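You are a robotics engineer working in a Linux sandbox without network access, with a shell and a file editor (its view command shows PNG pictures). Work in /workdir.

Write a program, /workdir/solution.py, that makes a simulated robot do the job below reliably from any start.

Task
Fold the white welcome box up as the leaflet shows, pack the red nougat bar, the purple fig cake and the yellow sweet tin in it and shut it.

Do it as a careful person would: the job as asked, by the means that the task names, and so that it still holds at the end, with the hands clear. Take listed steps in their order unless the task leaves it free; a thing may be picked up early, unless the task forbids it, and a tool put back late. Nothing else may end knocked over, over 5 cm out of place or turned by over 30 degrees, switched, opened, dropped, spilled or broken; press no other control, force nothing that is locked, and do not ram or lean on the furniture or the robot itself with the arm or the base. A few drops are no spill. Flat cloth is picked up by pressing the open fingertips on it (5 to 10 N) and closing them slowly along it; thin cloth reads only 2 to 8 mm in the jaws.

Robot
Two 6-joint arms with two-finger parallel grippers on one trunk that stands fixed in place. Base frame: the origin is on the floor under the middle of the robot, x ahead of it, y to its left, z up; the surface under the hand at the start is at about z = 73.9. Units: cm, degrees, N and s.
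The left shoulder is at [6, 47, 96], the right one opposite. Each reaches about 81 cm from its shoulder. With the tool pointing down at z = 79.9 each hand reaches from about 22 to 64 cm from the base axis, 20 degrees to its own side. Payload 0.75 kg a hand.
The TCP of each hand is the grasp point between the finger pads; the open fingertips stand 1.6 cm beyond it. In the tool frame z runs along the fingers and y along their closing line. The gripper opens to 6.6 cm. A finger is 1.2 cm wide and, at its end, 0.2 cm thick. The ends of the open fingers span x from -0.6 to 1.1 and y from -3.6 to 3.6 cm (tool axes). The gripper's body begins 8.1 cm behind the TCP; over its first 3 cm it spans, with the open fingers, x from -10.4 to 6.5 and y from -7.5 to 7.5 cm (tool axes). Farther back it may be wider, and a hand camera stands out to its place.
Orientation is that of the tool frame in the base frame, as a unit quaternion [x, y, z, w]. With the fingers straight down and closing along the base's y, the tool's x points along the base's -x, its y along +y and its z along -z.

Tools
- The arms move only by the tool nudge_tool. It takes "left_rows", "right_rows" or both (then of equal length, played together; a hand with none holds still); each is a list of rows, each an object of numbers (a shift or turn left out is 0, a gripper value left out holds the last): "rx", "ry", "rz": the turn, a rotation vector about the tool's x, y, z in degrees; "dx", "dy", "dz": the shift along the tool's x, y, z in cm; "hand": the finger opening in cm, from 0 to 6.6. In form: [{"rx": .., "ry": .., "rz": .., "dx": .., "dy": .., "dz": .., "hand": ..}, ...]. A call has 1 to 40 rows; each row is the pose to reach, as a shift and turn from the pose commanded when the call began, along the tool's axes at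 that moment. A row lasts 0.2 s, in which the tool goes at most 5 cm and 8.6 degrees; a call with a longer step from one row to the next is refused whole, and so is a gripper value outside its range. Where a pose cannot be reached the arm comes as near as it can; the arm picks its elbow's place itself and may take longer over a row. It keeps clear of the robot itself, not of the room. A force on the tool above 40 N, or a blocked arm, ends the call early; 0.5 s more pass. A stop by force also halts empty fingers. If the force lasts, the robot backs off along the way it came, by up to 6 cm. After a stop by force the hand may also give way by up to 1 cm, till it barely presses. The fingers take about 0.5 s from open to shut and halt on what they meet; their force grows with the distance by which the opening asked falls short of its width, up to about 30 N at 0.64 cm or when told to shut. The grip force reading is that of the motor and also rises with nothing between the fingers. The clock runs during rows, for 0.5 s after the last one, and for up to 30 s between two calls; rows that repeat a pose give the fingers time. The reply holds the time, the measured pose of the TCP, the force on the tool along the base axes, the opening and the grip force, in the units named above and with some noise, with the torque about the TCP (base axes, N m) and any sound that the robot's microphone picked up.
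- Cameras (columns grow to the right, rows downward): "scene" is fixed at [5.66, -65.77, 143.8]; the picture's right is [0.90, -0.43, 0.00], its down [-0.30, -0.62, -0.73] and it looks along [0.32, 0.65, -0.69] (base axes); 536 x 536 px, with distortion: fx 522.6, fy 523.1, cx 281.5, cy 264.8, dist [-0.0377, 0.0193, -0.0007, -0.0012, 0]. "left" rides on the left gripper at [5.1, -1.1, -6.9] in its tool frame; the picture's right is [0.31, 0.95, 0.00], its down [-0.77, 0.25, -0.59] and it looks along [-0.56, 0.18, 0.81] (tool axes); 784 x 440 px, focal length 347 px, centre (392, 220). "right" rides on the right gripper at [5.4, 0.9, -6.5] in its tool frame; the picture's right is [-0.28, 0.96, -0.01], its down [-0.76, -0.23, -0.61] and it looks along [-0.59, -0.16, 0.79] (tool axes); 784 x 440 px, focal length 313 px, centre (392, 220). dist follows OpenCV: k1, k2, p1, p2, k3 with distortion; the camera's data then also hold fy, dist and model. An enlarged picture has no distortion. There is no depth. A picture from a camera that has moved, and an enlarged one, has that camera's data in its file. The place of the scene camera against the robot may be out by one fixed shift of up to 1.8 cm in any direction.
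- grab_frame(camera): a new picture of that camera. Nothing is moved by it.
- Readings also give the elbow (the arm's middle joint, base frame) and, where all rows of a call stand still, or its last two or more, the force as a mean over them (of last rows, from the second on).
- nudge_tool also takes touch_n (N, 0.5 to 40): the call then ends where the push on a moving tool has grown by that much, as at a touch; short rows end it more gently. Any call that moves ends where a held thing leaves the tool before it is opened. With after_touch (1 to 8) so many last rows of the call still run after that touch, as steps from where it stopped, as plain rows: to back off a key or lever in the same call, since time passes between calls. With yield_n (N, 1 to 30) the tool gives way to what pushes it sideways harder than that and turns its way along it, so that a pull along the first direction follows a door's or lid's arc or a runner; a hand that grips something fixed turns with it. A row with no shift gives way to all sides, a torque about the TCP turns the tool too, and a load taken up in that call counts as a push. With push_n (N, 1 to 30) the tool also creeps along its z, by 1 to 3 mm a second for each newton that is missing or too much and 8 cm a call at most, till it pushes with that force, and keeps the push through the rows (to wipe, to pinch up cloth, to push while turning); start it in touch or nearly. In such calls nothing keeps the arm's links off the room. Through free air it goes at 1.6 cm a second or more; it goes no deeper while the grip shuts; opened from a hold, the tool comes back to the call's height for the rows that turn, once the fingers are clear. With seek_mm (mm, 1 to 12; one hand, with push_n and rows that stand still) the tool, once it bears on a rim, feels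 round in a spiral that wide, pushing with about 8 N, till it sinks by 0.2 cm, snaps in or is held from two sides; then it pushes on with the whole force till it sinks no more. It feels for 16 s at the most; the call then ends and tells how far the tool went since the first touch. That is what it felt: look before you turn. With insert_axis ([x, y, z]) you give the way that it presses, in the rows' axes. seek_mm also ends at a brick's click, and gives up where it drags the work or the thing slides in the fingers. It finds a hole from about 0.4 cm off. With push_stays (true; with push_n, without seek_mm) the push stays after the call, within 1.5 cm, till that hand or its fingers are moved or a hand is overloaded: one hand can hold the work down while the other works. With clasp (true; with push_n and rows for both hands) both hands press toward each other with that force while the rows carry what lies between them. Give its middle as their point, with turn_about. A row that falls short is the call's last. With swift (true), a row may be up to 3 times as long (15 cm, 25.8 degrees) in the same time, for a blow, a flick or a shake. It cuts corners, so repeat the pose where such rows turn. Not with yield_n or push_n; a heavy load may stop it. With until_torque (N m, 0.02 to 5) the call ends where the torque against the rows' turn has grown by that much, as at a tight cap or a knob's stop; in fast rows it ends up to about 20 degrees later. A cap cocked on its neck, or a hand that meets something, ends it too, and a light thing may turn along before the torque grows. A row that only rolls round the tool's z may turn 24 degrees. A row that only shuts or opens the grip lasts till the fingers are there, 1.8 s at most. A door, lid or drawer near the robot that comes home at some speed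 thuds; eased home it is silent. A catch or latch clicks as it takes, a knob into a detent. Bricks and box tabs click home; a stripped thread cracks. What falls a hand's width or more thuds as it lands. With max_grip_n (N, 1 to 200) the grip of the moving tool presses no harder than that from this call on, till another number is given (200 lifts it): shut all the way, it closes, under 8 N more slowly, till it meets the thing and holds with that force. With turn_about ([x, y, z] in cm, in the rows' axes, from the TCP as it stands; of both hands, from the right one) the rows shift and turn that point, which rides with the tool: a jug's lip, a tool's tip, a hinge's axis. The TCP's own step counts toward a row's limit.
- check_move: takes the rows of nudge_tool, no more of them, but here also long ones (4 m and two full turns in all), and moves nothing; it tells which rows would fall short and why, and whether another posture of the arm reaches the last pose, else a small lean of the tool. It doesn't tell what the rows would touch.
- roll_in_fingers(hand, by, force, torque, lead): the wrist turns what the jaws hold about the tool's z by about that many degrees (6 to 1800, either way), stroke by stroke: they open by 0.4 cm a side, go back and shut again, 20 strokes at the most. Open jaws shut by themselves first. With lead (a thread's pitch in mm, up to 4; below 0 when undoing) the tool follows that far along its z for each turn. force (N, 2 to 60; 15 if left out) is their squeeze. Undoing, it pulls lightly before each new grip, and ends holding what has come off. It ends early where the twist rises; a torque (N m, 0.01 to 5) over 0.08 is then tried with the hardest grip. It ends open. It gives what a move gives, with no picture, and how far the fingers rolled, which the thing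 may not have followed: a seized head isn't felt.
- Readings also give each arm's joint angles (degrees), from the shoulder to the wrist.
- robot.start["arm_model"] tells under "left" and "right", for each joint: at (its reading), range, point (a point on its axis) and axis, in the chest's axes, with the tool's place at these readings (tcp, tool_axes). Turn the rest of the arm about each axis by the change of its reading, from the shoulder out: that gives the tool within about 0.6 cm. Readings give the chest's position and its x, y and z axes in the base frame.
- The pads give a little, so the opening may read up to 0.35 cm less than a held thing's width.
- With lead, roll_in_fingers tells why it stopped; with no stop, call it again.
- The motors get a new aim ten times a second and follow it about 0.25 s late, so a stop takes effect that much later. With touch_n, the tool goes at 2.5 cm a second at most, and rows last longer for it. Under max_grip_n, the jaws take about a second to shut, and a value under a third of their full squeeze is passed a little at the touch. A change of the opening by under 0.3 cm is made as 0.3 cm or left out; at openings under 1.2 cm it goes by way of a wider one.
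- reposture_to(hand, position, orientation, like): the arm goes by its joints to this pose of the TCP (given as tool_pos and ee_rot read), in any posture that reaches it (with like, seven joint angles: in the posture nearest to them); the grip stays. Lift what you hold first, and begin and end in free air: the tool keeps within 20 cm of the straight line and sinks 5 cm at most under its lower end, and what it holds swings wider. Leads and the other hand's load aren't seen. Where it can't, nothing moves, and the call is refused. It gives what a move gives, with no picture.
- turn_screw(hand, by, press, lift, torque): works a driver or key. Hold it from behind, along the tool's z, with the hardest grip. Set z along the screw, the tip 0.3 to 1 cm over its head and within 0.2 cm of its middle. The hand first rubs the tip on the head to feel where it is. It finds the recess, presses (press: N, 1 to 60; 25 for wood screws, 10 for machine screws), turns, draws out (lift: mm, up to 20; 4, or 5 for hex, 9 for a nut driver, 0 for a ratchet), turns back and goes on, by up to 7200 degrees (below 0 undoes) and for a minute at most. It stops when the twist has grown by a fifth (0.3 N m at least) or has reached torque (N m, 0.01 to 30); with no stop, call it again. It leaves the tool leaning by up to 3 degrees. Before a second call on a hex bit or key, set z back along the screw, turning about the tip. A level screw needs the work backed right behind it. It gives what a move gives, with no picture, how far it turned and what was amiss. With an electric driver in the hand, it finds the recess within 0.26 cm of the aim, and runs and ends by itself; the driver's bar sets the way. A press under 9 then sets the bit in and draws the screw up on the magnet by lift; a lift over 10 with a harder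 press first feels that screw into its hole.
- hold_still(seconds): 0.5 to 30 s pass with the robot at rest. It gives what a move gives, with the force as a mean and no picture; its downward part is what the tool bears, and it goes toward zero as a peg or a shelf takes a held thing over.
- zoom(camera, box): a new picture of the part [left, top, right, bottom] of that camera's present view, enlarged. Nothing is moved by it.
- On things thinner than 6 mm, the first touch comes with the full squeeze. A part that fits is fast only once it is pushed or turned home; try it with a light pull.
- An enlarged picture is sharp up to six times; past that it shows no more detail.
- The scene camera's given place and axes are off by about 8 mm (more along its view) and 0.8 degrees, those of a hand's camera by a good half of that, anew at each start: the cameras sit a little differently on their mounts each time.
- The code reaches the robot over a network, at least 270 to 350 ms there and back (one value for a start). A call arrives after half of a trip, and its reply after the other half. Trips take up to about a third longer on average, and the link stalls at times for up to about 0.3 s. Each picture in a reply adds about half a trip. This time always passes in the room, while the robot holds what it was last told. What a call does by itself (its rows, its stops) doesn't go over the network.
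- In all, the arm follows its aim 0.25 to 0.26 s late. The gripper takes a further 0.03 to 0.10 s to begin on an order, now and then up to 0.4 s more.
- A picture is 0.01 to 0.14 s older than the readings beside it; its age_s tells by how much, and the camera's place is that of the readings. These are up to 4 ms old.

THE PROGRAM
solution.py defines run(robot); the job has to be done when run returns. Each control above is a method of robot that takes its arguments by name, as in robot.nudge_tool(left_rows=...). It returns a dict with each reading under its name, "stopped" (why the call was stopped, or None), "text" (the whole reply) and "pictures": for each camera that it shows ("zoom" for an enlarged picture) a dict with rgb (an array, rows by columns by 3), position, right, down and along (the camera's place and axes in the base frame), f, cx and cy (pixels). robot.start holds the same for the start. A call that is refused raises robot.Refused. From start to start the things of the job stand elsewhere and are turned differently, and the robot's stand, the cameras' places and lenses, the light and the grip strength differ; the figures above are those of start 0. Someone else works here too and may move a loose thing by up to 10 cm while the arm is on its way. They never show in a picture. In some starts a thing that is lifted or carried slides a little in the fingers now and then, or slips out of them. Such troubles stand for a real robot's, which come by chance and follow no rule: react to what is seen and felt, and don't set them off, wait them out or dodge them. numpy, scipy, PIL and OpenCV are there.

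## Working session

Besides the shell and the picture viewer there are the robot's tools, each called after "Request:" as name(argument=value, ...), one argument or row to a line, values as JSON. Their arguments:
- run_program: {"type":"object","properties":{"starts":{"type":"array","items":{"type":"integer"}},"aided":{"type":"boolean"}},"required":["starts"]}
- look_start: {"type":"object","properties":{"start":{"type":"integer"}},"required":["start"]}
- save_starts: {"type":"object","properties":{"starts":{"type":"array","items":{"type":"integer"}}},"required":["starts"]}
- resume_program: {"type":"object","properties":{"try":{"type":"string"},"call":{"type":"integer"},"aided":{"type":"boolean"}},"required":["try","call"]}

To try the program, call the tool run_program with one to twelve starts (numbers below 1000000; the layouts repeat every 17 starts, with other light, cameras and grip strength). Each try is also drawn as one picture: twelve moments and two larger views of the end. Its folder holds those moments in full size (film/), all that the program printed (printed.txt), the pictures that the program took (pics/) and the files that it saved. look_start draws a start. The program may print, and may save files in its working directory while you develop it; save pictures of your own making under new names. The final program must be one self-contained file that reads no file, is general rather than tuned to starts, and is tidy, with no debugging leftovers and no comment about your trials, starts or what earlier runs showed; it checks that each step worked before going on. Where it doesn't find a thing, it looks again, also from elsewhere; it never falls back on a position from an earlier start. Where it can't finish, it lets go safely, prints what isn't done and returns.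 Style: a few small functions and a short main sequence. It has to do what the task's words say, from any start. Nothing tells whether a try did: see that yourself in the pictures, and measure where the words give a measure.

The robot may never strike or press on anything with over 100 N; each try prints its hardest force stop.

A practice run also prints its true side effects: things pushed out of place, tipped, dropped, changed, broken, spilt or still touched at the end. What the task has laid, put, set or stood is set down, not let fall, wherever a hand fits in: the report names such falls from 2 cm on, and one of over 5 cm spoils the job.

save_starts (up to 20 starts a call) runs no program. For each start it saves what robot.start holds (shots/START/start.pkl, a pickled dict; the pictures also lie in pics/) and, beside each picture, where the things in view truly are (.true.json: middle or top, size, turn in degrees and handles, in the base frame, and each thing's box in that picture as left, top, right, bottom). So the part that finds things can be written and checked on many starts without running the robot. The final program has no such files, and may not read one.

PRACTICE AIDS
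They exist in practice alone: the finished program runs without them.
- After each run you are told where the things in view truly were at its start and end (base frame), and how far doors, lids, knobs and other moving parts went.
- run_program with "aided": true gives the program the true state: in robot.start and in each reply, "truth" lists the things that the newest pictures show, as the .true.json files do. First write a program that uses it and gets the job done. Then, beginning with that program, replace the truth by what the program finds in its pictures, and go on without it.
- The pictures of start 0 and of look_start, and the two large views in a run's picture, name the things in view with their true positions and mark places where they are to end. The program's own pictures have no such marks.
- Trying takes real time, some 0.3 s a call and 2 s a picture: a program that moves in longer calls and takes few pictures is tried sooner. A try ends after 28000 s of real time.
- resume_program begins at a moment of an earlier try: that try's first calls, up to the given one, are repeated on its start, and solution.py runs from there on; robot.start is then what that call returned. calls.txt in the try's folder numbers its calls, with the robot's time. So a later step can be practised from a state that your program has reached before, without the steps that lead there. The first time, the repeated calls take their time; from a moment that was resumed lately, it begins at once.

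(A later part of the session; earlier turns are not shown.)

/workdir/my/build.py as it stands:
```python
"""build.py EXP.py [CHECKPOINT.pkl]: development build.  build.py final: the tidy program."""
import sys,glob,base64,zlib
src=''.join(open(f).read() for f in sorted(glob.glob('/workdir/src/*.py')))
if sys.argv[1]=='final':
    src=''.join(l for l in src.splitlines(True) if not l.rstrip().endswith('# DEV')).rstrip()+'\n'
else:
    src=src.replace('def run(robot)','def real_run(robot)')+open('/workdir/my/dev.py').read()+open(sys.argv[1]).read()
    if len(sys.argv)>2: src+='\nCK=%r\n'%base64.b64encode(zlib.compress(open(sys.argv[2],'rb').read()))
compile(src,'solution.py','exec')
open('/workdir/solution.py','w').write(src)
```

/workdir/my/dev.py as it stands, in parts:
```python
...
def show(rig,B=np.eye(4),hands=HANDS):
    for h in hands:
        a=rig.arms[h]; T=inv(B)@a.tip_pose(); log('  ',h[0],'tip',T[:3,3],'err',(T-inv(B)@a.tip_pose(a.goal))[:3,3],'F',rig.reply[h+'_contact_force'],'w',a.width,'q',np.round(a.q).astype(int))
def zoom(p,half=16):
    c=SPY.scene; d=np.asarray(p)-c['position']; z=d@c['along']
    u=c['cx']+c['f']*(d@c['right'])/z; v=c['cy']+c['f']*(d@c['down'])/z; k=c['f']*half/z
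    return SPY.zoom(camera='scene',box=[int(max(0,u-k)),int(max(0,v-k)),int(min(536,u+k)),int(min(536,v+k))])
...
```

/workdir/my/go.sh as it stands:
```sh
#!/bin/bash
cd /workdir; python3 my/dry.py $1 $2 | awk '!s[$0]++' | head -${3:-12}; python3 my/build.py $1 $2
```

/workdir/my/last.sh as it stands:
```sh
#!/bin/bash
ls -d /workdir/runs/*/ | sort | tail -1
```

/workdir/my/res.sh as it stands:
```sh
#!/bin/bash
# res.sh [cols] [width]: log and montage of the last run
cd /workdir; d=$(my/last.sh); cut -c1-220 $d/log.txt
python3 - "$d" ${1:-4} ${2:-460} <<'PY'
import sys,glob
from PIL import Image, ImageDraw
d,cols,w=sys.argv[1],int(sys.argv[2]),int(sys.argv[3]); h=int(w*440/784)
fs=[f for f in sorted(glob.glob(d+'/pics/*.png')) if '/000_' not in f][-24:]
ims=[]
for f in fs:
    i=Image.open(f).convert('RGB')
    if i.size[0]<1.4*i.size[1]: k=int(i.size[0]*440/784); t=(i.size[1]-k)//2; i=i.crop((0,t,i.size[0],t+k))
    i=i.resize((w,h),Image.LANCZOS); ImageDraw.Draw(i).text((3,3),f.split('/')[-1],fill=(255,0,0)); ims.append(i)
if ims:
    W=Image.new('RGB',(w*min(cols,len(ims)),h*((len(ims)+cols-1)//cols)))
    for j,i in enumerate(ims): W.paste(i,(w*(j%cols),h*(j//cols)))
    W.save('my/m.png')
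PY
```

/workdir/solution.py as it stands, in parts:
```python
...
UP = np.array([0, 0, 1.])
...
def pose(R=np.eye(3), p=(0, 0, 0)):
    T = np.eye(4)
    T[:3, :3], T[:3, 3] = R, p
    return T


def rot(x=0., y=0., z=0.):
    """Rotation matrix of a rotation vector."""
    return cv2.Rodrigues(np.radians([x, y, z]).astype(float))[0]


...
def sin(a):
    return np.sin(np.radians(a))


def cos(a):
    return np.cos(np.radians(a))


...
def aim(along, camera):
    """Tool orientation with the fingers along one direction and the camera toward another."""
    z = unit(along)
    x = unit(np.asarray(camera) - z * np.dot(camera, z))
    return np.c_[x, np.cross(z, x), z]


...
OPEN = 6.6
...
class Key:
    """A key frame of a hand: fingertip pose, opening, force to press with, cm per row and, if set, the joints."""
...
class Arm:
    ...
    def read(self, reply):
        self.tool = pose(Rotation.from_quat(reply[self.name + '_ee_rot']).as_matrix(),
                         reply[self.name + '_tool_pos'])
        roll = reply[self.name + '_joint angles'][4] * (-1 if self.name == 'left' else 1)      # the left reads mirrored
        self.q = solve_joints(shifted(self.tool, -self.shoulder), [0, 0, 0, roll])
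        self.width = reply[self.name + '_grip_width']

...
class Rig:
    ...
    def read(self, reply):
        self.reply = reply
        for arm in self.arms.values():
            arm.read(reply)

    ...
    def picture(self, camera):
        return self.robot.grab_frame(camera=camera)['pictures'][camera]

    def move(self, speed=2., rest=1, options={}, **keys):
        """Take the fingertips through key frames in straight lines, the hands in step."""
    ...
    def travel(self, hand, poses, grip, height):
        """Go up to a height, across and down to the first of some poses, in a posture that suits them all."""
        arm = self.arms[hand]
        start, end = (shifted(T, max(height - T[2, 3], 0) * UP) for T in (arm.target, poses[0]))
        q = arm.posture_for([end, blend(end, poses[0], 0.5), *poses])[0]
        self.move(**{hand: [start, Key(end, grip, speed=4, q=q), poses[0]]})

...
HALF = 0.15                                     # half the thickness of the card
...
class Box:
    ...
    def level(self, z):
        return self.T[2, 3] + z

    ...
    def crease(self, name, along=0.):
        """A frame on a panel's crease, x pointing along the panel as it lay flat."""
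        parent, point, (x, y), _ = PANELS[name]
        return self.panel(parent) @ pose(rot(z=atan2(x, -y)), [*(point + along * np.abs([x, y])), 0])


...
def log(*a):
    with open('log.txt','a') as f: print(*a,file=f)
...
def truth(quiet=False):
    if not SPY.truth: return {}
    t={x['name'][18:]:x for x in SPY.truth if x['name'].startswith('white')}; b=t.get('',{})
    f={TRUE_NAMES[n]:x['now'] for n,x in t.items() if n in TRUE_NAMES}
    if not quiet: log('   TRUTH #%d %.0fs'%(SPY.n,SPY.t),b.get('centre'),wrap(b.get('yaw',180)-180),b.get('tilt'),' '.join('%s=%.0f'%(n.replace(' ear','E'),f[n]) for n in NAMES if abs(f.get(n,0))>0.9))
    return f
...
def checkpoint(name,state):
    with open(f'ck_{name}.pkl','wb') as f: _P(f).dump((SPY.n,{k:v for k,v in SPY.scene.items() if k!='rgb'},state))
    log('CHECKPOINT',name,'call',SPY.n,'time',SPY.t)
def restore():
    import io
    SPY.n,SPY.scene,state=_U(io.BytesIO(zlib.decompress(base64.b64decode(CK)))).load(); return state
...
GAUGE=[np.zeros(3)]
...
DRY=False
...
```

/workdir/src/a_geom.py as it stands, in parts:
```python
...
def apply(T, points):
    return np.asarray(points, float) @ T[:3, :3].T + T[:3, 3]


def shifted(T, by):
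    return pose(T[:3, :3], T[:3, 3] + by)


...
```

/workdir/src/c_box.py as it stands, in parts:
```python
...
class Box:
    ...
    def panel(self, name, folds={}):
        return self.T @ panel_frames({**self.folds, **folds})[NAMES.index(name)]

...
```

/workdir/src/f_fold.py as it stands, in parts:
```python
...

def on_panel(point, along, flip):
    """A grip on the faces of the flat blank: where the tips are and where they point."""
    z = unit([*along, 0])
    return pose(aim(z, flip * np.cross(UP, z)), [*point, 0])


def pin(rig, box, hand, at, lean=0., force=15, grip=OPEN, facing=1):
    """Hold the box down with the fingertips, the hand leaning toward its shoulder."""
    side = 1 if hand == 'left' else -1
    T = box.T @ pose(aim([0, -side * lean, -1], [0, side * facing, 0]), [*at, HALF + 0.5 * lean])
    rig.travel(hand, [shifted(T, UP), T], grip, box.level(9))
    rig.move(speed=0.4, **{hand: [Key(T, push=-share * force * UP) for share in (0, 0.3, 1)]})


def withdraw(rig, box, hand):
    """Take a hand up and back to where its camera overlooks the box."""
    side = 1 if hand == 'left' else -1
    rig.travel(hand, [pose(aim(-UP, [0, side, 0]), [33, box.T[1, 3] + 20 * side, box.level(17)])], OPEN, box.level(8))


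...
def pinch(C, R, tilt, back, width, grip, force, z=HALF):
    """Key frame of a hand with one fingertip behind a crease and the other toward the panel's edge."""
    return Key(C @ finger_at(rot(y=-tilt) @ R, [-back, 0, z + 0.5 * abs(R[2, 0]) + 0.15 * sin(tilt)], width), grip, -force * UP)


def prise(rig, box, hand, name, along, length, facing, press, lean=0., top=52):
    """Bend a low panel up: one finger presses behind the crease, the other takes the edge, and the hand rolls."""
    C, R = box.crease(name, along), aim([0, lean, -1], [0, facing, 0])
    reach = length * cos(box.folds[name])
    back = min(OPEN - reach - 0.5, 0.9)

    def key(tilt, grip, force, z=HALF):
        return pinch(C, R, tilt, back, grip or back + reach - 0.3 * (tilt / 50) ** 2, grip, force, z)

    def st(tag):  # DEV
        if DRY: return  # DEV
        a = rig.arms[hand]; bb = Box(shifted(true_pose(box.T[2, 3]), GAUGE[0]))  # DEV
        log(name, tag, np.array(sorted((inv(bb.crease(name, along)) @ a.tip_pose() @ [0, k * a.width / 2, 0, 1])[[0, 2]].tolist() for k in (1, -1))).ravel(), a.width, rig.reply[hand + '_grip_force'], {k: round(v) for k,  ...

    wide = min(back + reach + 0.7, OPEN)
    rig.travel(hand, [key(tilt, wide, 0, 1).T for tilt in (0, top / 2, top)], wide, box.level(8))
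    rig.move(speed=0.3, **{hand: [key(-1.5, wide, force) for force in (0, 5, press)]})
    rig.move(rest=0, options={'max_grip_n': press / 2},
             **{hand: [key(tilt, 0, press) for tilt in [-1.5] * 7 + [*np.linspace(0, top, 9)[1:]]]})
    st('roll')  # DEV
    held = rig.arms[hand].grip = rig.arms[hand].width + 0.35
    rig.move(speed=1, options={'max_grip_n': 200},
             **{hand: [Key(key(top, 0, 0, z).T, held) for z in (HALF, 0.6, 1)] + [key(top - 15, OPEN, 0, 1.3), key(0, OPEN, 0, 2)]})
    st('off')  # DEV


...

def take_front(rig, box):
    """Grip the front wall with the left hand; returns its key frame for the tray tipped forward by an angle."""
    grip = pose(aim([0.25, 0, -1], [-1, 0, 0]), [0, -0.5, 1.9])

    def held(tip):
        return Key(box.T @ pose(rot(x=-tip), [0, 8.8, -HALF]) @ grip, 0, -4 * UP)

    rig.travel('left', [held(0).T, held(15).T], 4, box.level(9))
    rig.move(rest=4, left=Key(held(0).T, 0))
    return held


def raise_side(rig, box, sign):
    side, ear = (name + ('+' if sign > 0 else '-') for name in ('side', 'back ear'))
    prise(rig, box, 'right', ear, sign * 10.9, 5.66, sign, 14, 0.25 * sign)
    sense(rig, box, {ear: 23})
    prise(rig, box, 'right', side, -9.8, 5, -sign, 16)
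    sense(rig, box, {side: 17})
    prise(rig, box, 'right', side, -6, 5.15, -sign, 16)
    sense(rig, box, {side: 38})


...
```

```bash
cd /workdir && python3 - <<'E'
s=open('src/f_fold.py').read()
a=s.index('def on_panel'); b=s.index('def pin(')
s=s[:a]+s[b:]
a=s.index('def prise'); b=s.index('def take_front')
s=s[:a]+'''def prise(rig, box, name, along, length, facing, press, lean=0., top=52, held=None):
    """Bend a low panel up: one finger presses behind the crease, the other takes the edge, and the hand rolls."""
    C, R = box.crease(name, along), aim([0, lean, -1], [0, facing, 0])
    reach = length * cos(22 if held else box.folds[name])
    back = min(OPEN - reach - 0.5, 0.9)

    def key(tilt, grip, force, z=HALF):
        return pinch(C, R, tilt, back + 0.8 * bool(held), grip or back + reach - 0.3 * (tilt / 50) ** 2, grip, force, z)

    def st(tag):  # DEV
        if DRY: return  # DEV
        rig.picture('right'); log(name, tag, rig.arms['right'].width, rig.reply['right_grip_force'], {k: round(v) for k, v in truth(1).items() if k in (name, 'back', 'lid')})  # DEV

    if held:
        ready = pinch(C, R, -20, 5.7 - length, OPEN, OPEN, 0, 2.6)
        rig.travel('right', [ready.T] + [key(tilt, 0, 0).T for tilt in (0, top / 2, top)], OPEN, box.level(8))
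        rig.move(speed=1, left=held(11))
        rig.move(speed=0.4, rest=2, right=key(-20, length + 0.8, 0, 2.1))
        st('up')  # DEV
        rig.move(speed=0.3, right=[key(-1.5, back + reach, force) for force in (2, 5, press)], left=[held(a) for a in (7, 3, 0)])
        st('down')  # DEV
    else:
        wide = min(back + reach + 0.7, OPEN)
        rig.travel('right', [key(tilt, wide, 0, 1).T for tilt in (0, top / 2, top)], wide, box.level(8))
        rig.move(speed=0.3, right=[key(-1.5, wide, force) for force in (0, 5, press)])
    rig.move(rest=0, options={'max_grip_n': press / 2},
             right=[key(tilt, 0, press) for tilt in [-1.5] * 7 + [*np.linspace(0, top, 9)[1:]]])
    st('roll')  # DEV
    eased = rig.arms['right'].grip = rig.arms['right'].width + 0.35
    rig.move(speed=1, options={'max_grip_n': 200},
             right=[Key(key(top, 0, 0, z).T, eased) for z in (HALF, 0.6, 1)] + [key(top - 15, OPEN, 0, 1.3), key(0, OPEN, 0, 2)])
    st('off')  # DEV


def overfold(rig, box, name, along, length, facing, top, roll=45):
    """Fold a raised panel far past upright: one fingertip holds the card down behind it while the hand rolls and shuts."""
    C, R, low = box.crease(name, along), aim(-UP, [0, facing, 0]), box.folds[name]
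    back = min(OPEN - length * cos(low) - 0.6, 4.3)

    def key(a, force, z=HALF):
        tilt = np.interp(a, [low, max(low + 15, 85), 90 + roll], [0, min(7 * back, roll), roll])
        if a < 90 + roll:
            width = length * sin(90 + tilt - a) + back * cos(tilt)
        else:
            width = back * sin(a) / sin(a - tilt)
        return pinch(C, R, tilt, back, min(width, OPEN), min(width, OPEN) - (a / 160) ** 2 * force / 100, force, z)

    rig.travel('right', [key(a, 0, 1).T for a in (0, 100, 135)], OPEN, box.level(8))
    rig.move(speed=0.3, right=[key(0, force) for force in (0, 5, 15)])
    rig.move(speed=0.5, rest=3, right=[key(a, 10 + a / 15) for a in np.linspace(low, top, 12)])
    rig.picture('right'); log('over', name, top, truth(1).get(name), rig.arms['right'].width, DRY or rig.reply['right_contact_force'])  # DEV
    rig.move(speed=0.5, right=[key(a, a / 15) for a in np.linspace(top, top / 2, 9)] + [key(0, 0, 1)])


'''+s[b:]
s=s.replace("prise(rig, box, 'right', ","prise(rig, box, ")
open('src/f_fold.py','w').write(s)
E
sed -n '/^def overfold/,/^def raise_side/p' runs/049_start11/solution.py | head -24
cat > my/e3.py <<'E'
def main(robot):
    rig,sv,box=restore(); GAUGE[0]=np.array([-.54,0,0])
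    grip = pose(aim([0.25, 0, -1], [-1, 0, 0]), [0, -0.5, 1.9])
    goal=[box.T]
    def held(tip): return Key(goal[0] @ pose(rot(x=-tip), [0, 8.8, -HALF]) @ grip, 0, -4 * UP)
    for name,x,along,length,facing in (('wing+',31.5,-23,4.43,-1),('wing-',41,-23,4.43,1),('flap',36,0,4.27,-1)):
        goal[0]=box.T=pose(p=[x,-5,box.T[2,3]]); rig.move(speed=1,left=held(0))
        sense(rig,box)
        prise(rig,box,name,along,length,facing,16,held=held)
        sense(rig,box,{name:38})
        overfold(rig,box,name,along,length,facing,140)
        sense(rig,box,{name:70})
        overfold(rig,box,name,along,length,facing,172,30)
        withdraw(rig,box,'right'); sense(rig,box,{name:90})
        checkpoint(name,(rig,sv,box))
E
my/go.sh my/e3.py runs/055_start11/ck_held.pkl 20
```

```text
def overfold(rig, box, hand, name, along, length, facing, top):
    """Fold a raised panel far past upright: one fingertip holds the card down behind it while the hand rolls and shuts."""
    C, R, low = box.crease(name, along), aim(-UP, [0, facing, 0]), box.folds[name]
    back = min(OPEN - length * cos(low) - 0.6, 0.8 * length)

    def key(a, force, z=HALF):
        tilt = np.interp(a, [low, max(low + 15, 85), 135], [0, 7 * back, 45])
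        if a < 135:
            width = length * sin(90 + tilt - a) + back * cos(tilt)
        else:
            width = back * sin(a) / sin(a - tilt)
        return pinch(C, R, tilt, back, min(width, OPEN), min(width, OPEN) - (a / 160) ** 2 * force / 100, force, z)

    rig.travel(hand, [key(a, 0, 1).T for a in (0, 100, 135)], OPEN, box.level(8))
    rig.move(speed=0.3, **{hand: [key(0, force) for force in (0, 5, 15)]})
    rig.move(speed=0.5, rest=3, **{hand: [key(a, 10 + a / 15) for a in np.linspace(low, top, 12)]})
    truth(); show(rig, C, [hand]); rig.picture('left')  # DEV
    rig.move(speed=0.5, **{hand: [key(a, a / 15) for a in np.linspace(top, top / 2, 9)] + [key(0, 0, 1)]})


def raise_side(rig, box, sign):
 l 7 body=2.0top 
prise>travel r 10 leaf=1.5 fing=0.5wing+ 
prise l 4 body=2.1top 
prise r 5 leaf=1.8 
prise rl 12 leaf=2.9 body=2.0top 
prise r 25 table=1.7 plat=0.9 body=1.7lid right pitch=14 
prise r 22 table=1.7 plat=0.9 body=1.7lid 
overfold>travel r 9 fing=0.5wing+ 
overfold r 23 table=1.8 plat=1.9 body=1.8lid right pitch=14 
over wing+ 140 None 1.4709662385585938 True
overfold r 22 table=1.8 plat=1.9 body=1.8lid right pitch=14 
overfold r 24  right pitch=15 
over wing+ 172 None 0.7239605603912991 True
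overfold r 22  right pitch=15 
-- wing+ 58s
 l 11 body=2.0top 
prise>travel r 11 fing=0.5wing- right pitch=15 
prise r 5  right pitch=14 
prise rl 13 body=2.0top right pitch=14 
prise r 16 table=1.7 leaf=0.3 body=1.6wing+ 
```

```bash
cd /workdir && sed -i "s/('wing+',31.5/('wing+',33/; s/('wing-',41/('wing-',40.5/" my/e3.py && my/go.sh my/e3.py runs/055_start11/ck_held.pkl 50 | grep -E "plat|room|hands|Failed|body=[0-]"
```

```text
prise r 25 table=1.7 plat=2.4 body=1.7lid right pitch=14 
prise r 22 table=1.7 plat=2.4 body=1.7lid 
overfold r 24 table=1.8 plat=2.4 body=1.8lid right pitch=14 
overfold r 22 table=1.8 plat=2.4 body=1.8lid right pitch=14 
overfold r 20 table=1.8 leaf=1.1 body=0.2wing+ 
overfold r 23 body=0.3wing+ 
overfold r 19 body=0.3wing+ 
```

Request:
resume_program(
  try="055_start11",
  call=277,
  aided=true,
)

```text
start 11: the program ran to its end; ended at 817 s after 104 calls; force stops 0; side effects: gift front is still touched; gift inner is still touched; picture: runs/056_start11/film.png
truly, at the start (base frame, cm): white welcome box middle [31.9, -5.5, 73.8], turned -180.0 degrees; red nougat bar middle [23.4, 24.8, 74.6], turned -79.0 degrees; white welcome box inside top [31.9, -5.7, 74.0], turned -180.0 degrees; purple fig cake middle [32.1, 43.4, 74.7], turned -91.0 degrees; yellow sweet tin middle [33.0, 29.5, 74.7], turned 93.0 degrees; white welcome box left side middle [42.6, -5.5, 73.8], turned to -0.0 degrees (shut 90.0, open 0.0); white welcome box front wall middle [31.9, 5.7, 73.8], turned to -0.0 degrees (shut 90.0, open 0.0); white welcome box left front ear middle [42.6, 5.7, 73.8], turned to -0.0 degrees (shut 90.0, open 0.0); white welcome box wall top middle [31.9, 8.6, 73.8], turned to -0.0 degrees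 (shut 90.0, open 0.0); white welcome box back wall middle [31.9, -16.8, 73.8], turned to -0.0 degrees (shut 90.0, open 0.0); white welcome box right side middle [21.2, -5.5, 73.8], turned to -0.0 degrees (shut 90.0, open 0.0); white welcome box left back ear middle [42.6, -16.7, 73.8], turned to 0.0 degrees (shut 90.0, open 0.0); white welcome box inner wall middle [31.9, 11.4, 73.8], turned to -0.0 degrees (shut 90.0, open 0.0); white welcome box right front ear middle [21.2, 5.7, 73.8], turned to -0.0 degrees (shut 90.0, open 0.0); tennis ball middle [55.2, 31.5, 77.4], turned 118.0 degrees; white welcome box right back ear middle [21.2, -16.7, 73.8], turned to 0.0 degrees (shut 90.0, open 0.0)
truly, at the end (base frame, cm): white welcome box middle [36.5, -4.7, 73.8], turned -180.0 degrees; red nougat bar middle [23.4, 24.8, 74.6], turned -79.0 degrees; white welcome box inside top [36.5, -4.8, 74.0], turned -180.0 degrees; purple fig cake middle [32.1, 43.4, 74.7], turned -91.0 degrees; yellow sweet tin middle [33.5, 26.5, 74.7], turned 94.0 degrees; white welcome box inner wall middle [36.4, 3.3, 76.5], turned to 93.3 degrees (shut 90.0, open 0.0); white welcome box front wall middle [36.4, 4.0, 76.4], turned to 90.0 degrees (shut 90.0, open 0.0); white welcome box wall top middle [36.4, 3.6, 79.0], turned to 87.3 degrees (shut 90.0, open 0.0); white welcome box left front ear middle [41.7, 3.7, 76.4], turned to 89.6 degrees (shut 90.0, open 0.0); white welcome box right front ear middle [31.2, 3.6, 76.4], turned to 89.6 degrees (shut 90.0, open 0.0); white welcome box left side middle [44.7, -4.6, 76.4], turned to 89.1 degrees (shut 90.0, open 0.0); white welcome box right side middle [28.3, -4.7, 76.4], turned to 89.1 degrees (shut 90.0, open 0.0); white welcome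 box left back ear middle [41.8, -13.0, 76.4], turned to 90.1 degrees (shut 90.0, open 0.0); white welcome box right lid wing middle [28.8, -27.0, 75.8], turned to 88.9 degrees (shut 90.0, open 0.0); white welcome box right back ear middle [31.2, -13.0, 76.4], turned to 90.9 degrees (shut 90.0, open 0.0); white welcome box lid middle [36.6, -26.6, 73.8], turned to 0.0 degrees (shut 90.0, open 0.0)
truly, parts that move: white welcome box left side turns from 90 (shut) to 0 (open) degrees: -0 at the start, -0 to 89.2 on the way, 89.1 at the end; white welcome box front wall turns from 90 (shut) to 0 (open) degrees: -0 at the start, -0 to 90.5 on the way, 90 at the end; white welcome box left front ear turns from 90 (shut) to 0 (open) degrees: -0 at the start, -0 to 90.8 on the way, 89.6 at the end; white welcome box wall top turns from 90 (shut) to 0 (open) degrees: -0 at the start, -0 to 89.2 on the way, 87.3 at the end; white welcome box back wall turns from 90 (shut) to 0 (open) degrees: -0 at the start, -9.3 to 0.3 on the way, -0 at the end; white welcome box right side turns from 90 (shut) to 0 (open) degrees: -0 at the start, -0 to 89.9 on the way, 89.1 at the end; white welcome box left back ear turns from 90 (shut) to 0 (open) degrees: 0 at the start, 0 to 90.2 on the way, 90.1 at the end; white welcome box inner wall turns from 90 (shut) to 0 (open) degrees: -0 at the start, -0 to 99.5 on the way, 93.3 at the end
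```

```bash
cd /workdir && my/res.sh | sed 's/front=9.*inner=.. //; s/side+=.*backE+=.. //; s/side-=.*backE-=..//'
```

```text
   TRUTH #281 609s [33.6, -4.8, 73.8] 0.0 0  wing-=1
wing+ up 5.18 0.0 {'wing+': 1, 'lid': -6, 'back': -9}
wing+ down 5.01 3.2 {'wing+': 16, 'lid': 0, 'back': 0}
wing+ roll 3.79 5.4 {'wing+': 69, 'lid': 0, 'back': 0}
wing+ off 6.59 0.1 {'wing+': 34, 'lid': 0, 'back': 0}
   TRUTH #294 638s [33.1, -4.8, 73.8] -1.0 0 flap=1 wing+=34 side-=89 frontE-=90
over wing+ 140 126.3 1.2 [6.1, -0.2, 21.6]
   TRUTH #302 655s [32.9, -4.9, 73.9] -2.0 0 flap=1 wing+=67 side-=89 frontE-=90
over wing+ 172 154.5 1.22 [8.7, -0.8, 17.9]
   TRUTH #311 676s [32.8, -5.0, 73.8] -2.0 0 wing+=85 
CHECKPOINT wing+ call 311 time 675.8
   TRUTH #315 680s [40.1, -5.2, 73.8] -1.0 0  wing-=1
wing- up 5.18 0.6 {'wing-': 1, 'lid': -6, 'back': -9}
wing- down 5.04 2.2 {'wing-': 15, 'lid': 0, 'back': 0}
wing- roll 4.08 7.3 {'wing-': 78, 'lid': 0, 'back': 0}
wing- off 6.58 0.1 {'wing-': 39, 'lid': -1, 'back': 0}
   TRUTH #328 706s [40.8, -4.9, 73.9] 0.0 0 flap=1  wing-=39
over wing- 140 139.9 1.34 [-16.7, -7.3, 25.5]
   TRUTH #336 724s [41.0, -4.8, 73.9] 1.0 0 flap=1 side+=89 frontE+=90  wing-=76
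over wing- 172 162.2 1.25 [-16.5, -7.6, 29.7]
   TRUTH #345 743s [41.3, -4.6, 73.8] 2.0 0  wing-=89
CHECKPOINT wing- call 345 time 743.0
   TRUTH #349 746s [36.7, -4.7, 73.9] 1.0 0  wing-=89
flap up 5.07 0.6 {'flap': 1, 'lid': -6, 'back': -8}
flap down 4.82 2.1 {'flap': 16, 'lid': 0, 'back': 0}
flap roll 4.03 6.1 {'flap': 76, 'lid': 0, 'back': 0}
flap off 6.56 0.1 {'flap': 37, 'lid': 0, 'back': 0}
   TRUTH #363 775s [36.4, -4.6, 73.8] 0.0 0 flap=37 wing+=85  wing-=89
over flap 140 133.3 1.3 [-11.7, -11.9, 24.4]
   TRUTH #371 793s [36.3, -4.7, 73.9] 0.0 0 flap=72 side+=89 frontE+=90 wing+=85 side-=89 frontE-=90 wing-=89
over flap 172 158.4 1.3 [-10.6, -12.2, 29.3]
   TRUTH #381 815s [36.5, -4.7, 73.8] 0.0 0  wing-=89
CHECKPOINT flap call 381 time 814.9
   TRUTH #381 815s [36.5, -4.7, 73.8] 0.0 0  wing-=89
```

View /workdir/my/m.png

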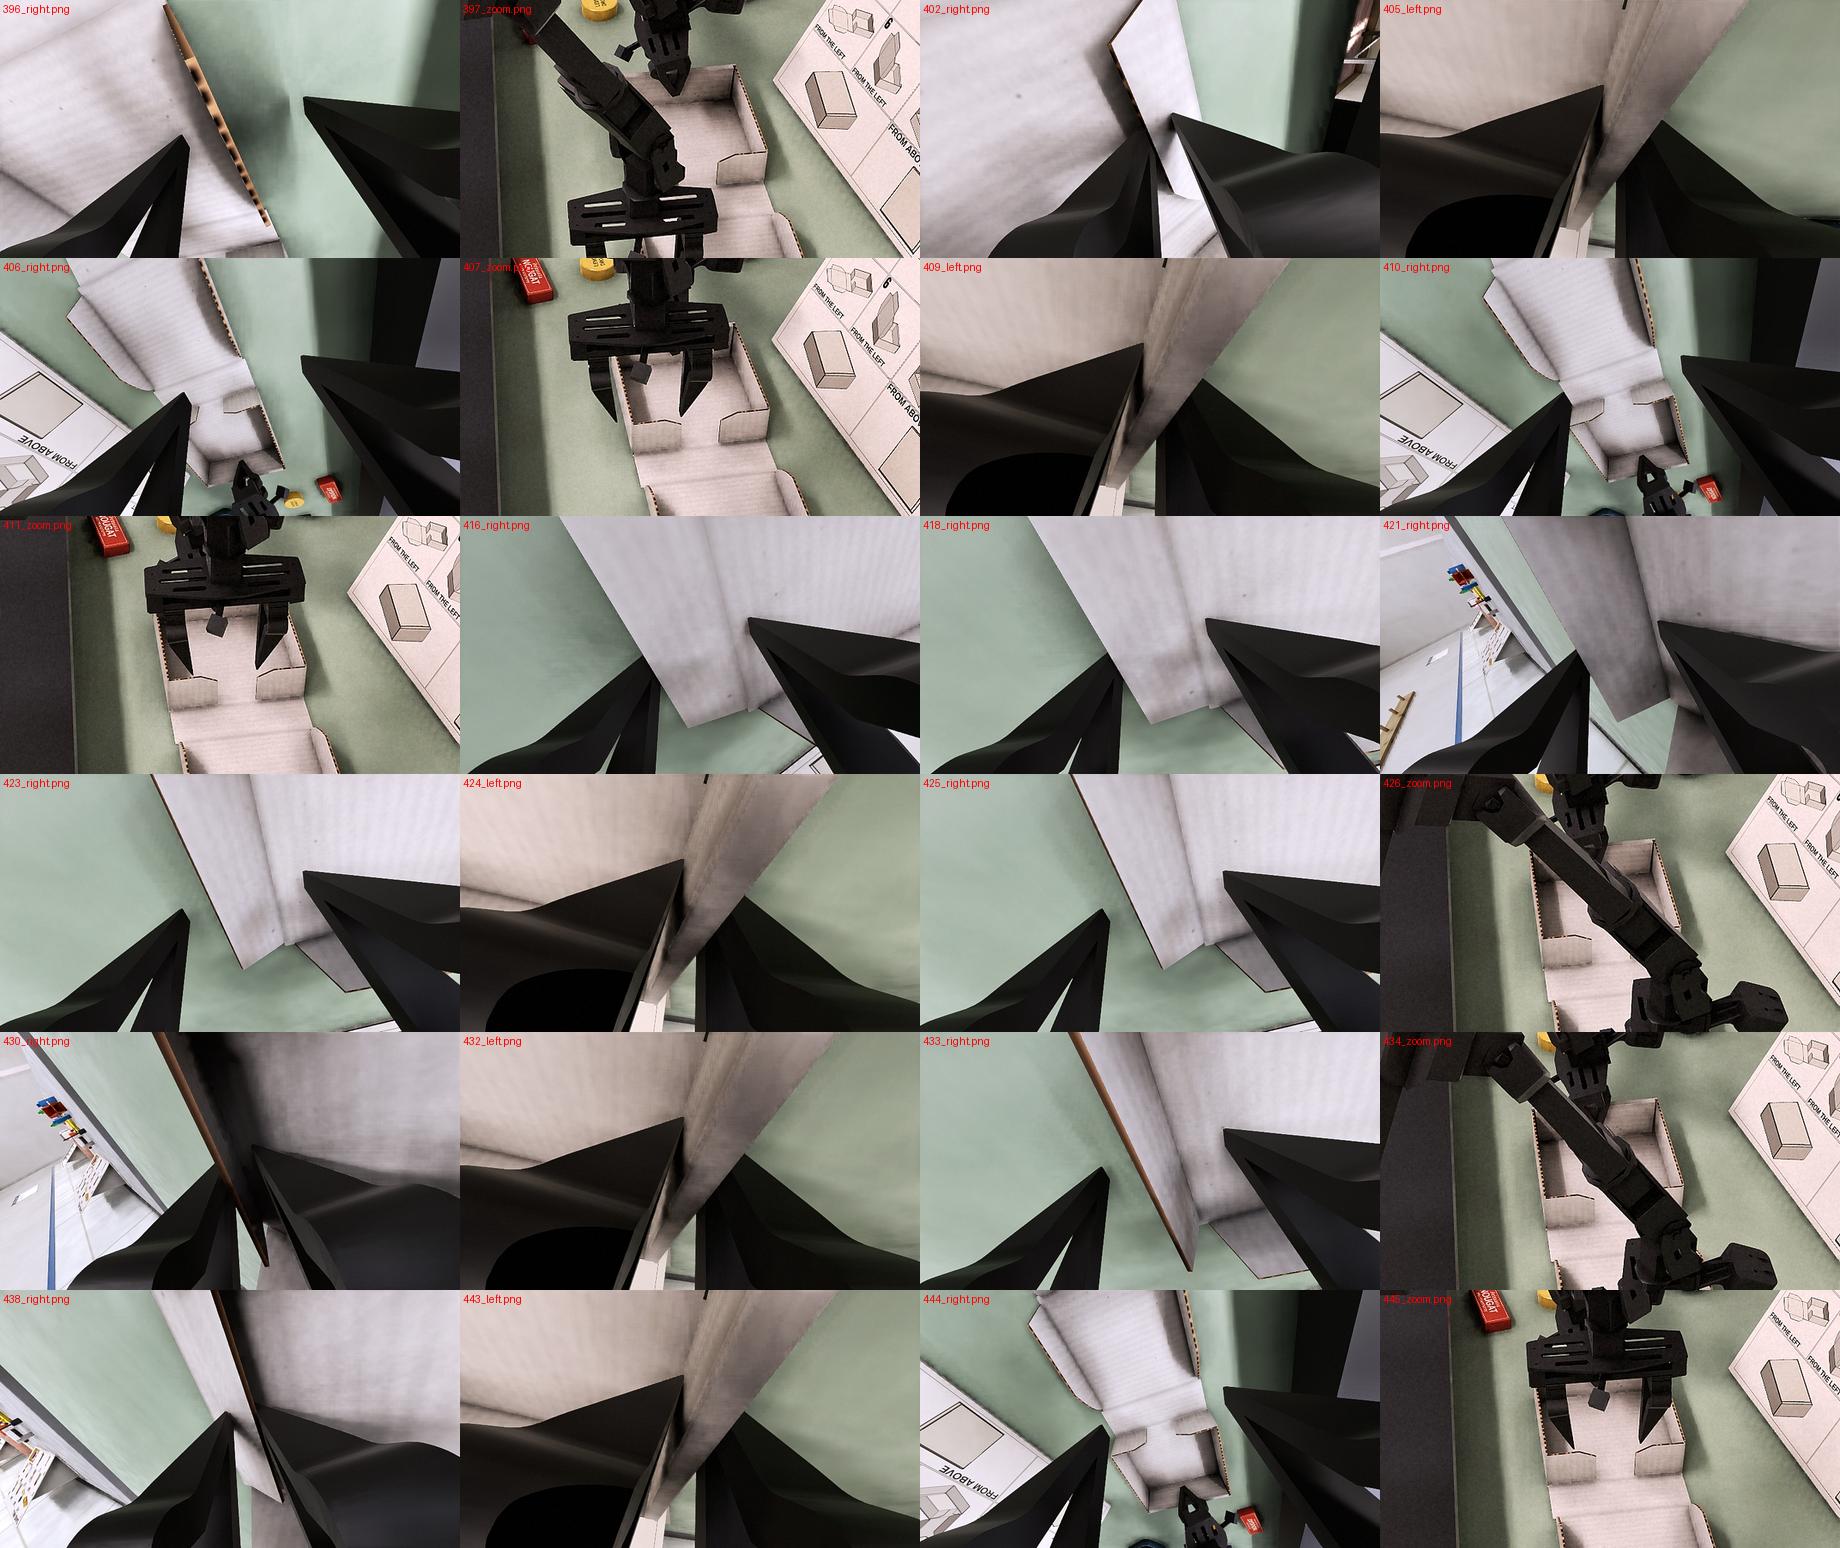

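```bash
cd /workdir; ls start0/pics; ls my/*.png | head -30
```

```text
000_left.json
000_left.png
000_right.json
000_right.png
000_scene.json
000_scene.png
my/m.png
my/m2.png
my/scenes0.png
my/scenes1.png
my/top.png
```

```bash
cd /workdir && python3 - <<'E'
s=open('src/f_fold.py').read()
s=s.replace("back = min(OPEN - length * cos(low) - 0.6, 4.3)","back = min(OPEN - length * cos(low) - 0.6, 4.1 if top < 155 else length + 0.7)")
s=s.replace("tilt = np.interp(a, [low, max(low + 15, 85), 90 + roll], [0, min(7 * back, roll), roll])","tilt = np.interp(a, [low, max(low + 15, 85), 90 + roll, 158, 180], [0, min(7 * back, roll), roll, roll, 8])")
s=s.replace("width = back * sin(a) / sin(a - tilt)","width = (back * sin(a) + np.interp(a, [150, 170], [0, 2 * HALF])) / sin(a - tilt)")
s+='''

def behind_lid(box, a, along=-26.8, force=0):
    """Key frame of the right hand with its fingertips on the outside of the lid, which has been turned by an angle."""
    back = np.interp(a, [0, 120, 180], [0, 72, 90])
    point = apply(box.panel('lid', {'back': back, 'lid': a - back}), [0, along, -0.5])
    return Key(pose(box.T[:3, :3] @ aim([0, 1, -1], UP), point), OPEN, -force * UP)
'''
open('src/f_fold.py','w').write(s)
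E
cat > my/e3.py <<'E'
def main(robot):
    rig,sv,box=restore(); GAUGE[0]=np.array([-.54,0,0])
    grip = pose(aim([0.25, 0, -1], [-1, 0, 0]), [0, -0.5, 1.9])
    goal=[pose(p=[36,-5,box.T[2,3]])]
    def held(tip,w=0): return Key(goal[0] @ pose(rot(x=-tip), [0, 8.8, -HALF]) @ grip, w, -4 * UP*(w==0))
    def st():
        zoom(apply(box.T,[0,-6,6]),22); t=truth(1); log(SPY.n if not DRY else 0,{k:t.get(k) for k in ('back','lid','flap','wing+','wing-','back ear+','back ear-')}); show(rig,box.T,['right'])
    overfold(rig,box,'flap',0,4.27,-1,180,30)
    sense(rig,box,{'flap':97})
    goal[0]=box.T=pose(p=[36,3,box.T[2,3]]); rig.move(right=shifted(rig.arms['right'].target,7*UP)); rig.move(speed=1,left=held(0))
    checkpoint('flap',(rig,sv,box))
    rig.travel('right',[behind_lid(box,5,-33).T]+[behind_lid(box,a).T for a in (5,60,120,180)],OPEN,box.level(8))
    rig.move(speed=1,left=held(12))
    rig.move(speed=1,right=[behind_lid(box,5),behind_lid(box,25)],left=[held(12),held(0)]); st()
    rig.move(right=[behind_lid(box,a) for a in range(35,76,10)]); st()
    rig.move(right=[behind_lid(box,a) for a in range(85,116,10)]); st()
    checkpoint('up',(rig,sv,box))
    T=held(0).T
    rig.move(left=[held(0,3)]*3+[shifted(T,[0,1,4.5]),shifted(T,[0,14,7])]); st()
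    for aa in ((125,135,145),(155,162),(170,175)):
        rig.move(speed=1,right=[behind_lid(box,a) for a in aa]); st()
    for f in (5,12,20):
        rig.move(speed=.3,right=behind_lid(box,180,force=f)); st()
    rig.move(speed=.5,right=[behind_lid(box,180),shifted(behind_lid(box,180).T,3*UP)]); st()
    withdraw(rig,box,'right'); st()
E
my/go.sh my/e3.py runs/056_start11/ck_flap.pkl 50 | grep -E "plat|room|hands|Failed|Error|body=[0-]"
```

```text
(no output)
```

Request:
resume_program(
  try="056_start11",
  call=381,
  aided=true,
)

```text
start 11: the program ran to its end; ended at 893 s after 40 calls; force stops 0; side effects: none; picture: runs/057_start11/film.png
truly, at the start (base frame, cm): white welcome box middle [31.9, -5.5, 73.8], turned -180.0 degrees; red nougat bar middle [23.4, 24.8, 74.6], turned -79.0 degrees; white welcome box inside top [31.9, -5.7, 74.0], turned -180.0 degrees; purple fig cake middle [32.1, 43.4, 74.7], turned -91.0 degrees; yellow sweet tin middle [33.0, 29.5, 74.7], turned 93.0 degrees; white welcome box left side middle [42.6, -5.5, 73.8], turned to -0.0 degrees (shut 90.0, open 0.0); white welcome box front wall middle [31.9, 5.7, 73.8], turned to -0.0 degrees (shut 90.0, open 0.0); white welcome box left front ear middle [42.6, 5.7, 73.8], turned to -0.0 degrees (shut 90.0, open 0.0); white welcome box wall top middle [31.9, 8.6, 73.8], turned to -0.0 degrees (shut 90.0, open 0.0); white welcome box back wall middle [31.9, -16.8, 73.8], turned to -0.0 degrees (shut 90.0, open 0.0); white welcome box right side middle [21.2, -5.5, 73.8], turned to -0.0 degrees (shut 90.0, open 0.0); white welcome box left back ear middle [42.6, -16.7, 73.8], turned to 0.0 degrees (shut 90.0, open 0.0); white welcome box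 inner wall middle [31.9, 11.4, 73.8], turned to -0.0 degrees (shut 90.0, open 0.0); white welcome box right front ear middle [21.2, 5.7, 73.8], turned to -0.0 degrees (shut 90.0, open 0.0); tennis ball middle [55.2, 31.5, 77.4], turned 118.0 degrees; white welcome box right back ear middle [21.2, -16.7, 73.8], turned to 0.0 degrees (shut 90.0, open 0.0)
truly, at the end (base frame, cm): white welcome box middle [36.4, 3.2, 73.9], turned 180.0 degrees; red nougat bar middle [23.4, 24.8, 74.6], turned -79.0 degrees; white welcome box inside top [36.4, 3.1, 74.0], turned 180.0 degrees; purple fig cake middle [32.1, 43.4, 74.7], turned -91.0 degrees; yellow sweet tin middle [33.5, 26.5, 74.7], turned 94.0 degrees; white welcome box wall top middle [36.4, 11.6, 79.0], turned to 84.9 degrees (shut 90.0, open 0.0); white welcome box front wall middle [36.4, 11.9, 76.4], turned to 89.5 degrees (shut 90.0, open 0.0); white welcome box inner wall middle [36.4, 11.2, 76.5], turned to 94.3 degrees (shut 90.0, open 0.0); white welcome box left front ear middle [41.6, 11.6, 76.4], turned to 89.6 degrees (shut 90.0, open 0.0); white welcome box right front ear middle [31.1, 11.6, 76.4], turned to 89.6 degrees (shut 90.0, open 0.0); white welcome box lid middle [36.4, -18.7, 73.9], turned to -0.0 degrees (shut 90.0, open 0.0); white welcome box left lid wing middle [44.2, -19.0, 75.8], turned to 87.3 degrees (shut 90.0, open 0.0); white welcome box right lid wing middle [26.7, -19.0, 73.9], turned to 0.1 degrees (shut 90.0, open 0.0); white welcome box right back ear middle [31.0, -5.1, 76.4], turned to 90.8 degrees (shut 90.0, open 0.0); white welcome box back wall middle [36.4, -8.0, 73.9], turned to 0.0 degrees (shut 90.0, open 0.0); tennis ball middle [55.2, 31.5, 77.4], turned 118.0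 degrees
truly, parts that move: white welcome box left side turns from 90 (shut) to 0 (open) degrees: -0 at the start, -0 to 89.2 on the way, 89.1 at the end; white welcome box front wall turns from 90 (shut) to 0 (open) degrees: -0 at the start, -0 to 90.4 on the way, 89.5 at the end; white welcome box left front ear turns from 90 (shut) to 0 (open) degrees: -0 at the start, -0 to 89.9 on the way, 89.6 at the end; white welcome box wall top turns from 90 (shut) to 0 (open) degrees: -0 at the start, -0 to 89.2 on the way, 84.9 at the end; white welcome box back wall turns from 90 (shut) to 0 (open) degrees: -0 at the start, -8.8 to 0.6 on the way, 0 at the end; white welcome box right side turns from 90 (shut) to 0 (open) degrees: -0 at the start, -0 to 89.2 on the way, 89.1 at the end; white welcome box left back ear turns from 90 (shut) to 0 (open) degrees: 0 at the start, 0 to 90.1 on the way, 90 at the end; white welcome box inner wall turns from 90 (shut) to 0 (open) degrees: -0 at the start, -0 to 94.9 on the way, 94.3 at the end
```

```bash
cd /workdir && my/res.sh 4 400 | sed 's/front=9.*inner=.. //; s/side+=.*backE+=.. //; s/side-=.*backE-=..//'
```

```text
over flap 180 0.1 1.74 [4.9, 0.2, 17.0]
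   TRUTH #390 837s [36.4, -4.7, 73.9] 0.0 1 wing+=87 
CHECKPOINT flap call 392 time 843.3
397 {'back': None, 'lid': 0.3, 'flap': 1.1, 'wing+': 87.3, 'wing-': 0.1, 'back ear+': 90.0, 'back ear-': None}
   r tip [ -0.06 -25.75   6.46] err [-0.06 -0.14  0.08] F [7.4, 2.1, -8.5] w 6.59 q [ 16  22 131  77  42  38]
399 {'back': 0.6, 'lid': 0.3, 'flap': None, 'wing+': 87.3, 'wing-': None, 'back ear+': 90.0, 'back ear-': 90.9}
   r tip [ -0.02 -16.31  16.11] err [-0.02 -0.19  0.03] F [-2.6, -1.7, -2.9] w 6.59 q [ 32  11 119  63  39  74]
401 {'back': 0.5, 'lid': 0.3, 'flap': None, 'wing+': None, 'wing-': None, 'back ear+': 90.0, 'back ear-': 90.9}
   r tip [ 0.04 -5.62 17.04] err [ 0.04 -0.2   0.24] F [-6.2, -7.6, 1.2] w 6.59 q [ 44  20 103  58  34  91]
CHECKPOINT up call 401 time 861.4
403 {'back': 0.0, 'lid': None, 'flap': None, 'wing+': None, 'wing-': None, 'back ear+': 90.0, 'back ear-': 90.8}
   r tip [ 0.06 -5.6  17.04] err [ 0.06 -0.18  0.24] F [-6.8, -7.6, 1.6] w 6.59 q [ 44  20 103  58  34  91]
405 {'back': 0.0, 'lid': None, 'flap': None, 'wing+': None, 'wing-': None, 'back ear+': 90.0, 'back ear-': 90.8}
   r tip [ 0.05  0.64 13.02] err [ 0.05 -0.18  0.11] F [-5.9, -7.9, 2.3] w 6.59 q [50 31 92 57 30 95]
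407 {'back': 0.0, 'lid': None, 'flap': None, 'wing+': None, 'wing-': None, 'back ear+': 90.0, 'back ear-': 90.8}
   r tip [0.11 2.94 9.74] err [ 0.11 -0.19  0.15] F [-4.8, -7.8, 3.9] w 6.59 q [52 38 88 61 27 92]
409 {'back': 0.0, 'lid': None, 'flap': None, 'wing+': None, 'wing-': None, 'back ear+': 90.0, 'back ear-': 90.8}
   r tip [0.24 3.98 6.88] err [ 0.24 -0.2   0.14] F [-5.6, -8.4, 4.5] w 6.59 q [52 43 85 64 26 89]
411 {'back': 0.0, 'lid': None, 'flap': None, 'wing+': None, 'wing-': None, 'back ear+': 90.0, 'back ear-': 90.8}
   r tip [0.08 3.94 5.14] err [ 0.08 -0.46 -0.46] F [-6.1, -8.7, 3.7] w 6.59 q [53 45 85 66 25 87]
413 {'back': 0.0, 'lid': None, 'flap': None, 'wing+': None, 'wing-': None, 'back ear+': 90.0, 'back ear-': 90.8}
   r tip [-0.07  3.78  4.67] err [-0.07 -0.62 -0.93] F [-3.6, -2.5, 4.1] w 6.59 q [53 45 85 65 26 88]
415 {'back': 0.0, 'lid': None, 'flap': None, 'wing+': None, 'wing-': None, 'back ear+': 90.0, 'back ear-': 90.8}
   r tip [-0.52  3.22  3.07] err [-0.52 -1.18 -2.53] F [1.4, 1.6, 4.1] w 6.59 q [53 46 86 65 26 87]
417 {'back': 0.0, 'lid': None, 'flap': None, 'wing+': None, 'wing-': None, 'back ear+': 90.0, 'back ear-': 90.8}
   r tip [0.01 4.04 8.42] err [ 0.01 -0.36 -0.18] F [0.6, 1.3, -6.3] w 6.59 q [53 41 85 59 27 94]
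421 {'back': 0.0, 'lid': -0.0, 'flap': None, 'wing+': 87.3, 'wing-': 0.1, 'back ear+': 90.0, 'back ear-': 90.8}
   r tip [ -2.96 -20.19  17.09] err [ 0.04 -0.19  0.09] F [7.1, 6.8, -3.6] w 6.59 q [ 49  13 100  -1  65 -41]
   TRUTH #421 892s [36.4, 3.2, 73.9] 0.0 0 backE+=90 wing+=87 frontE-=90 backE-=91
```

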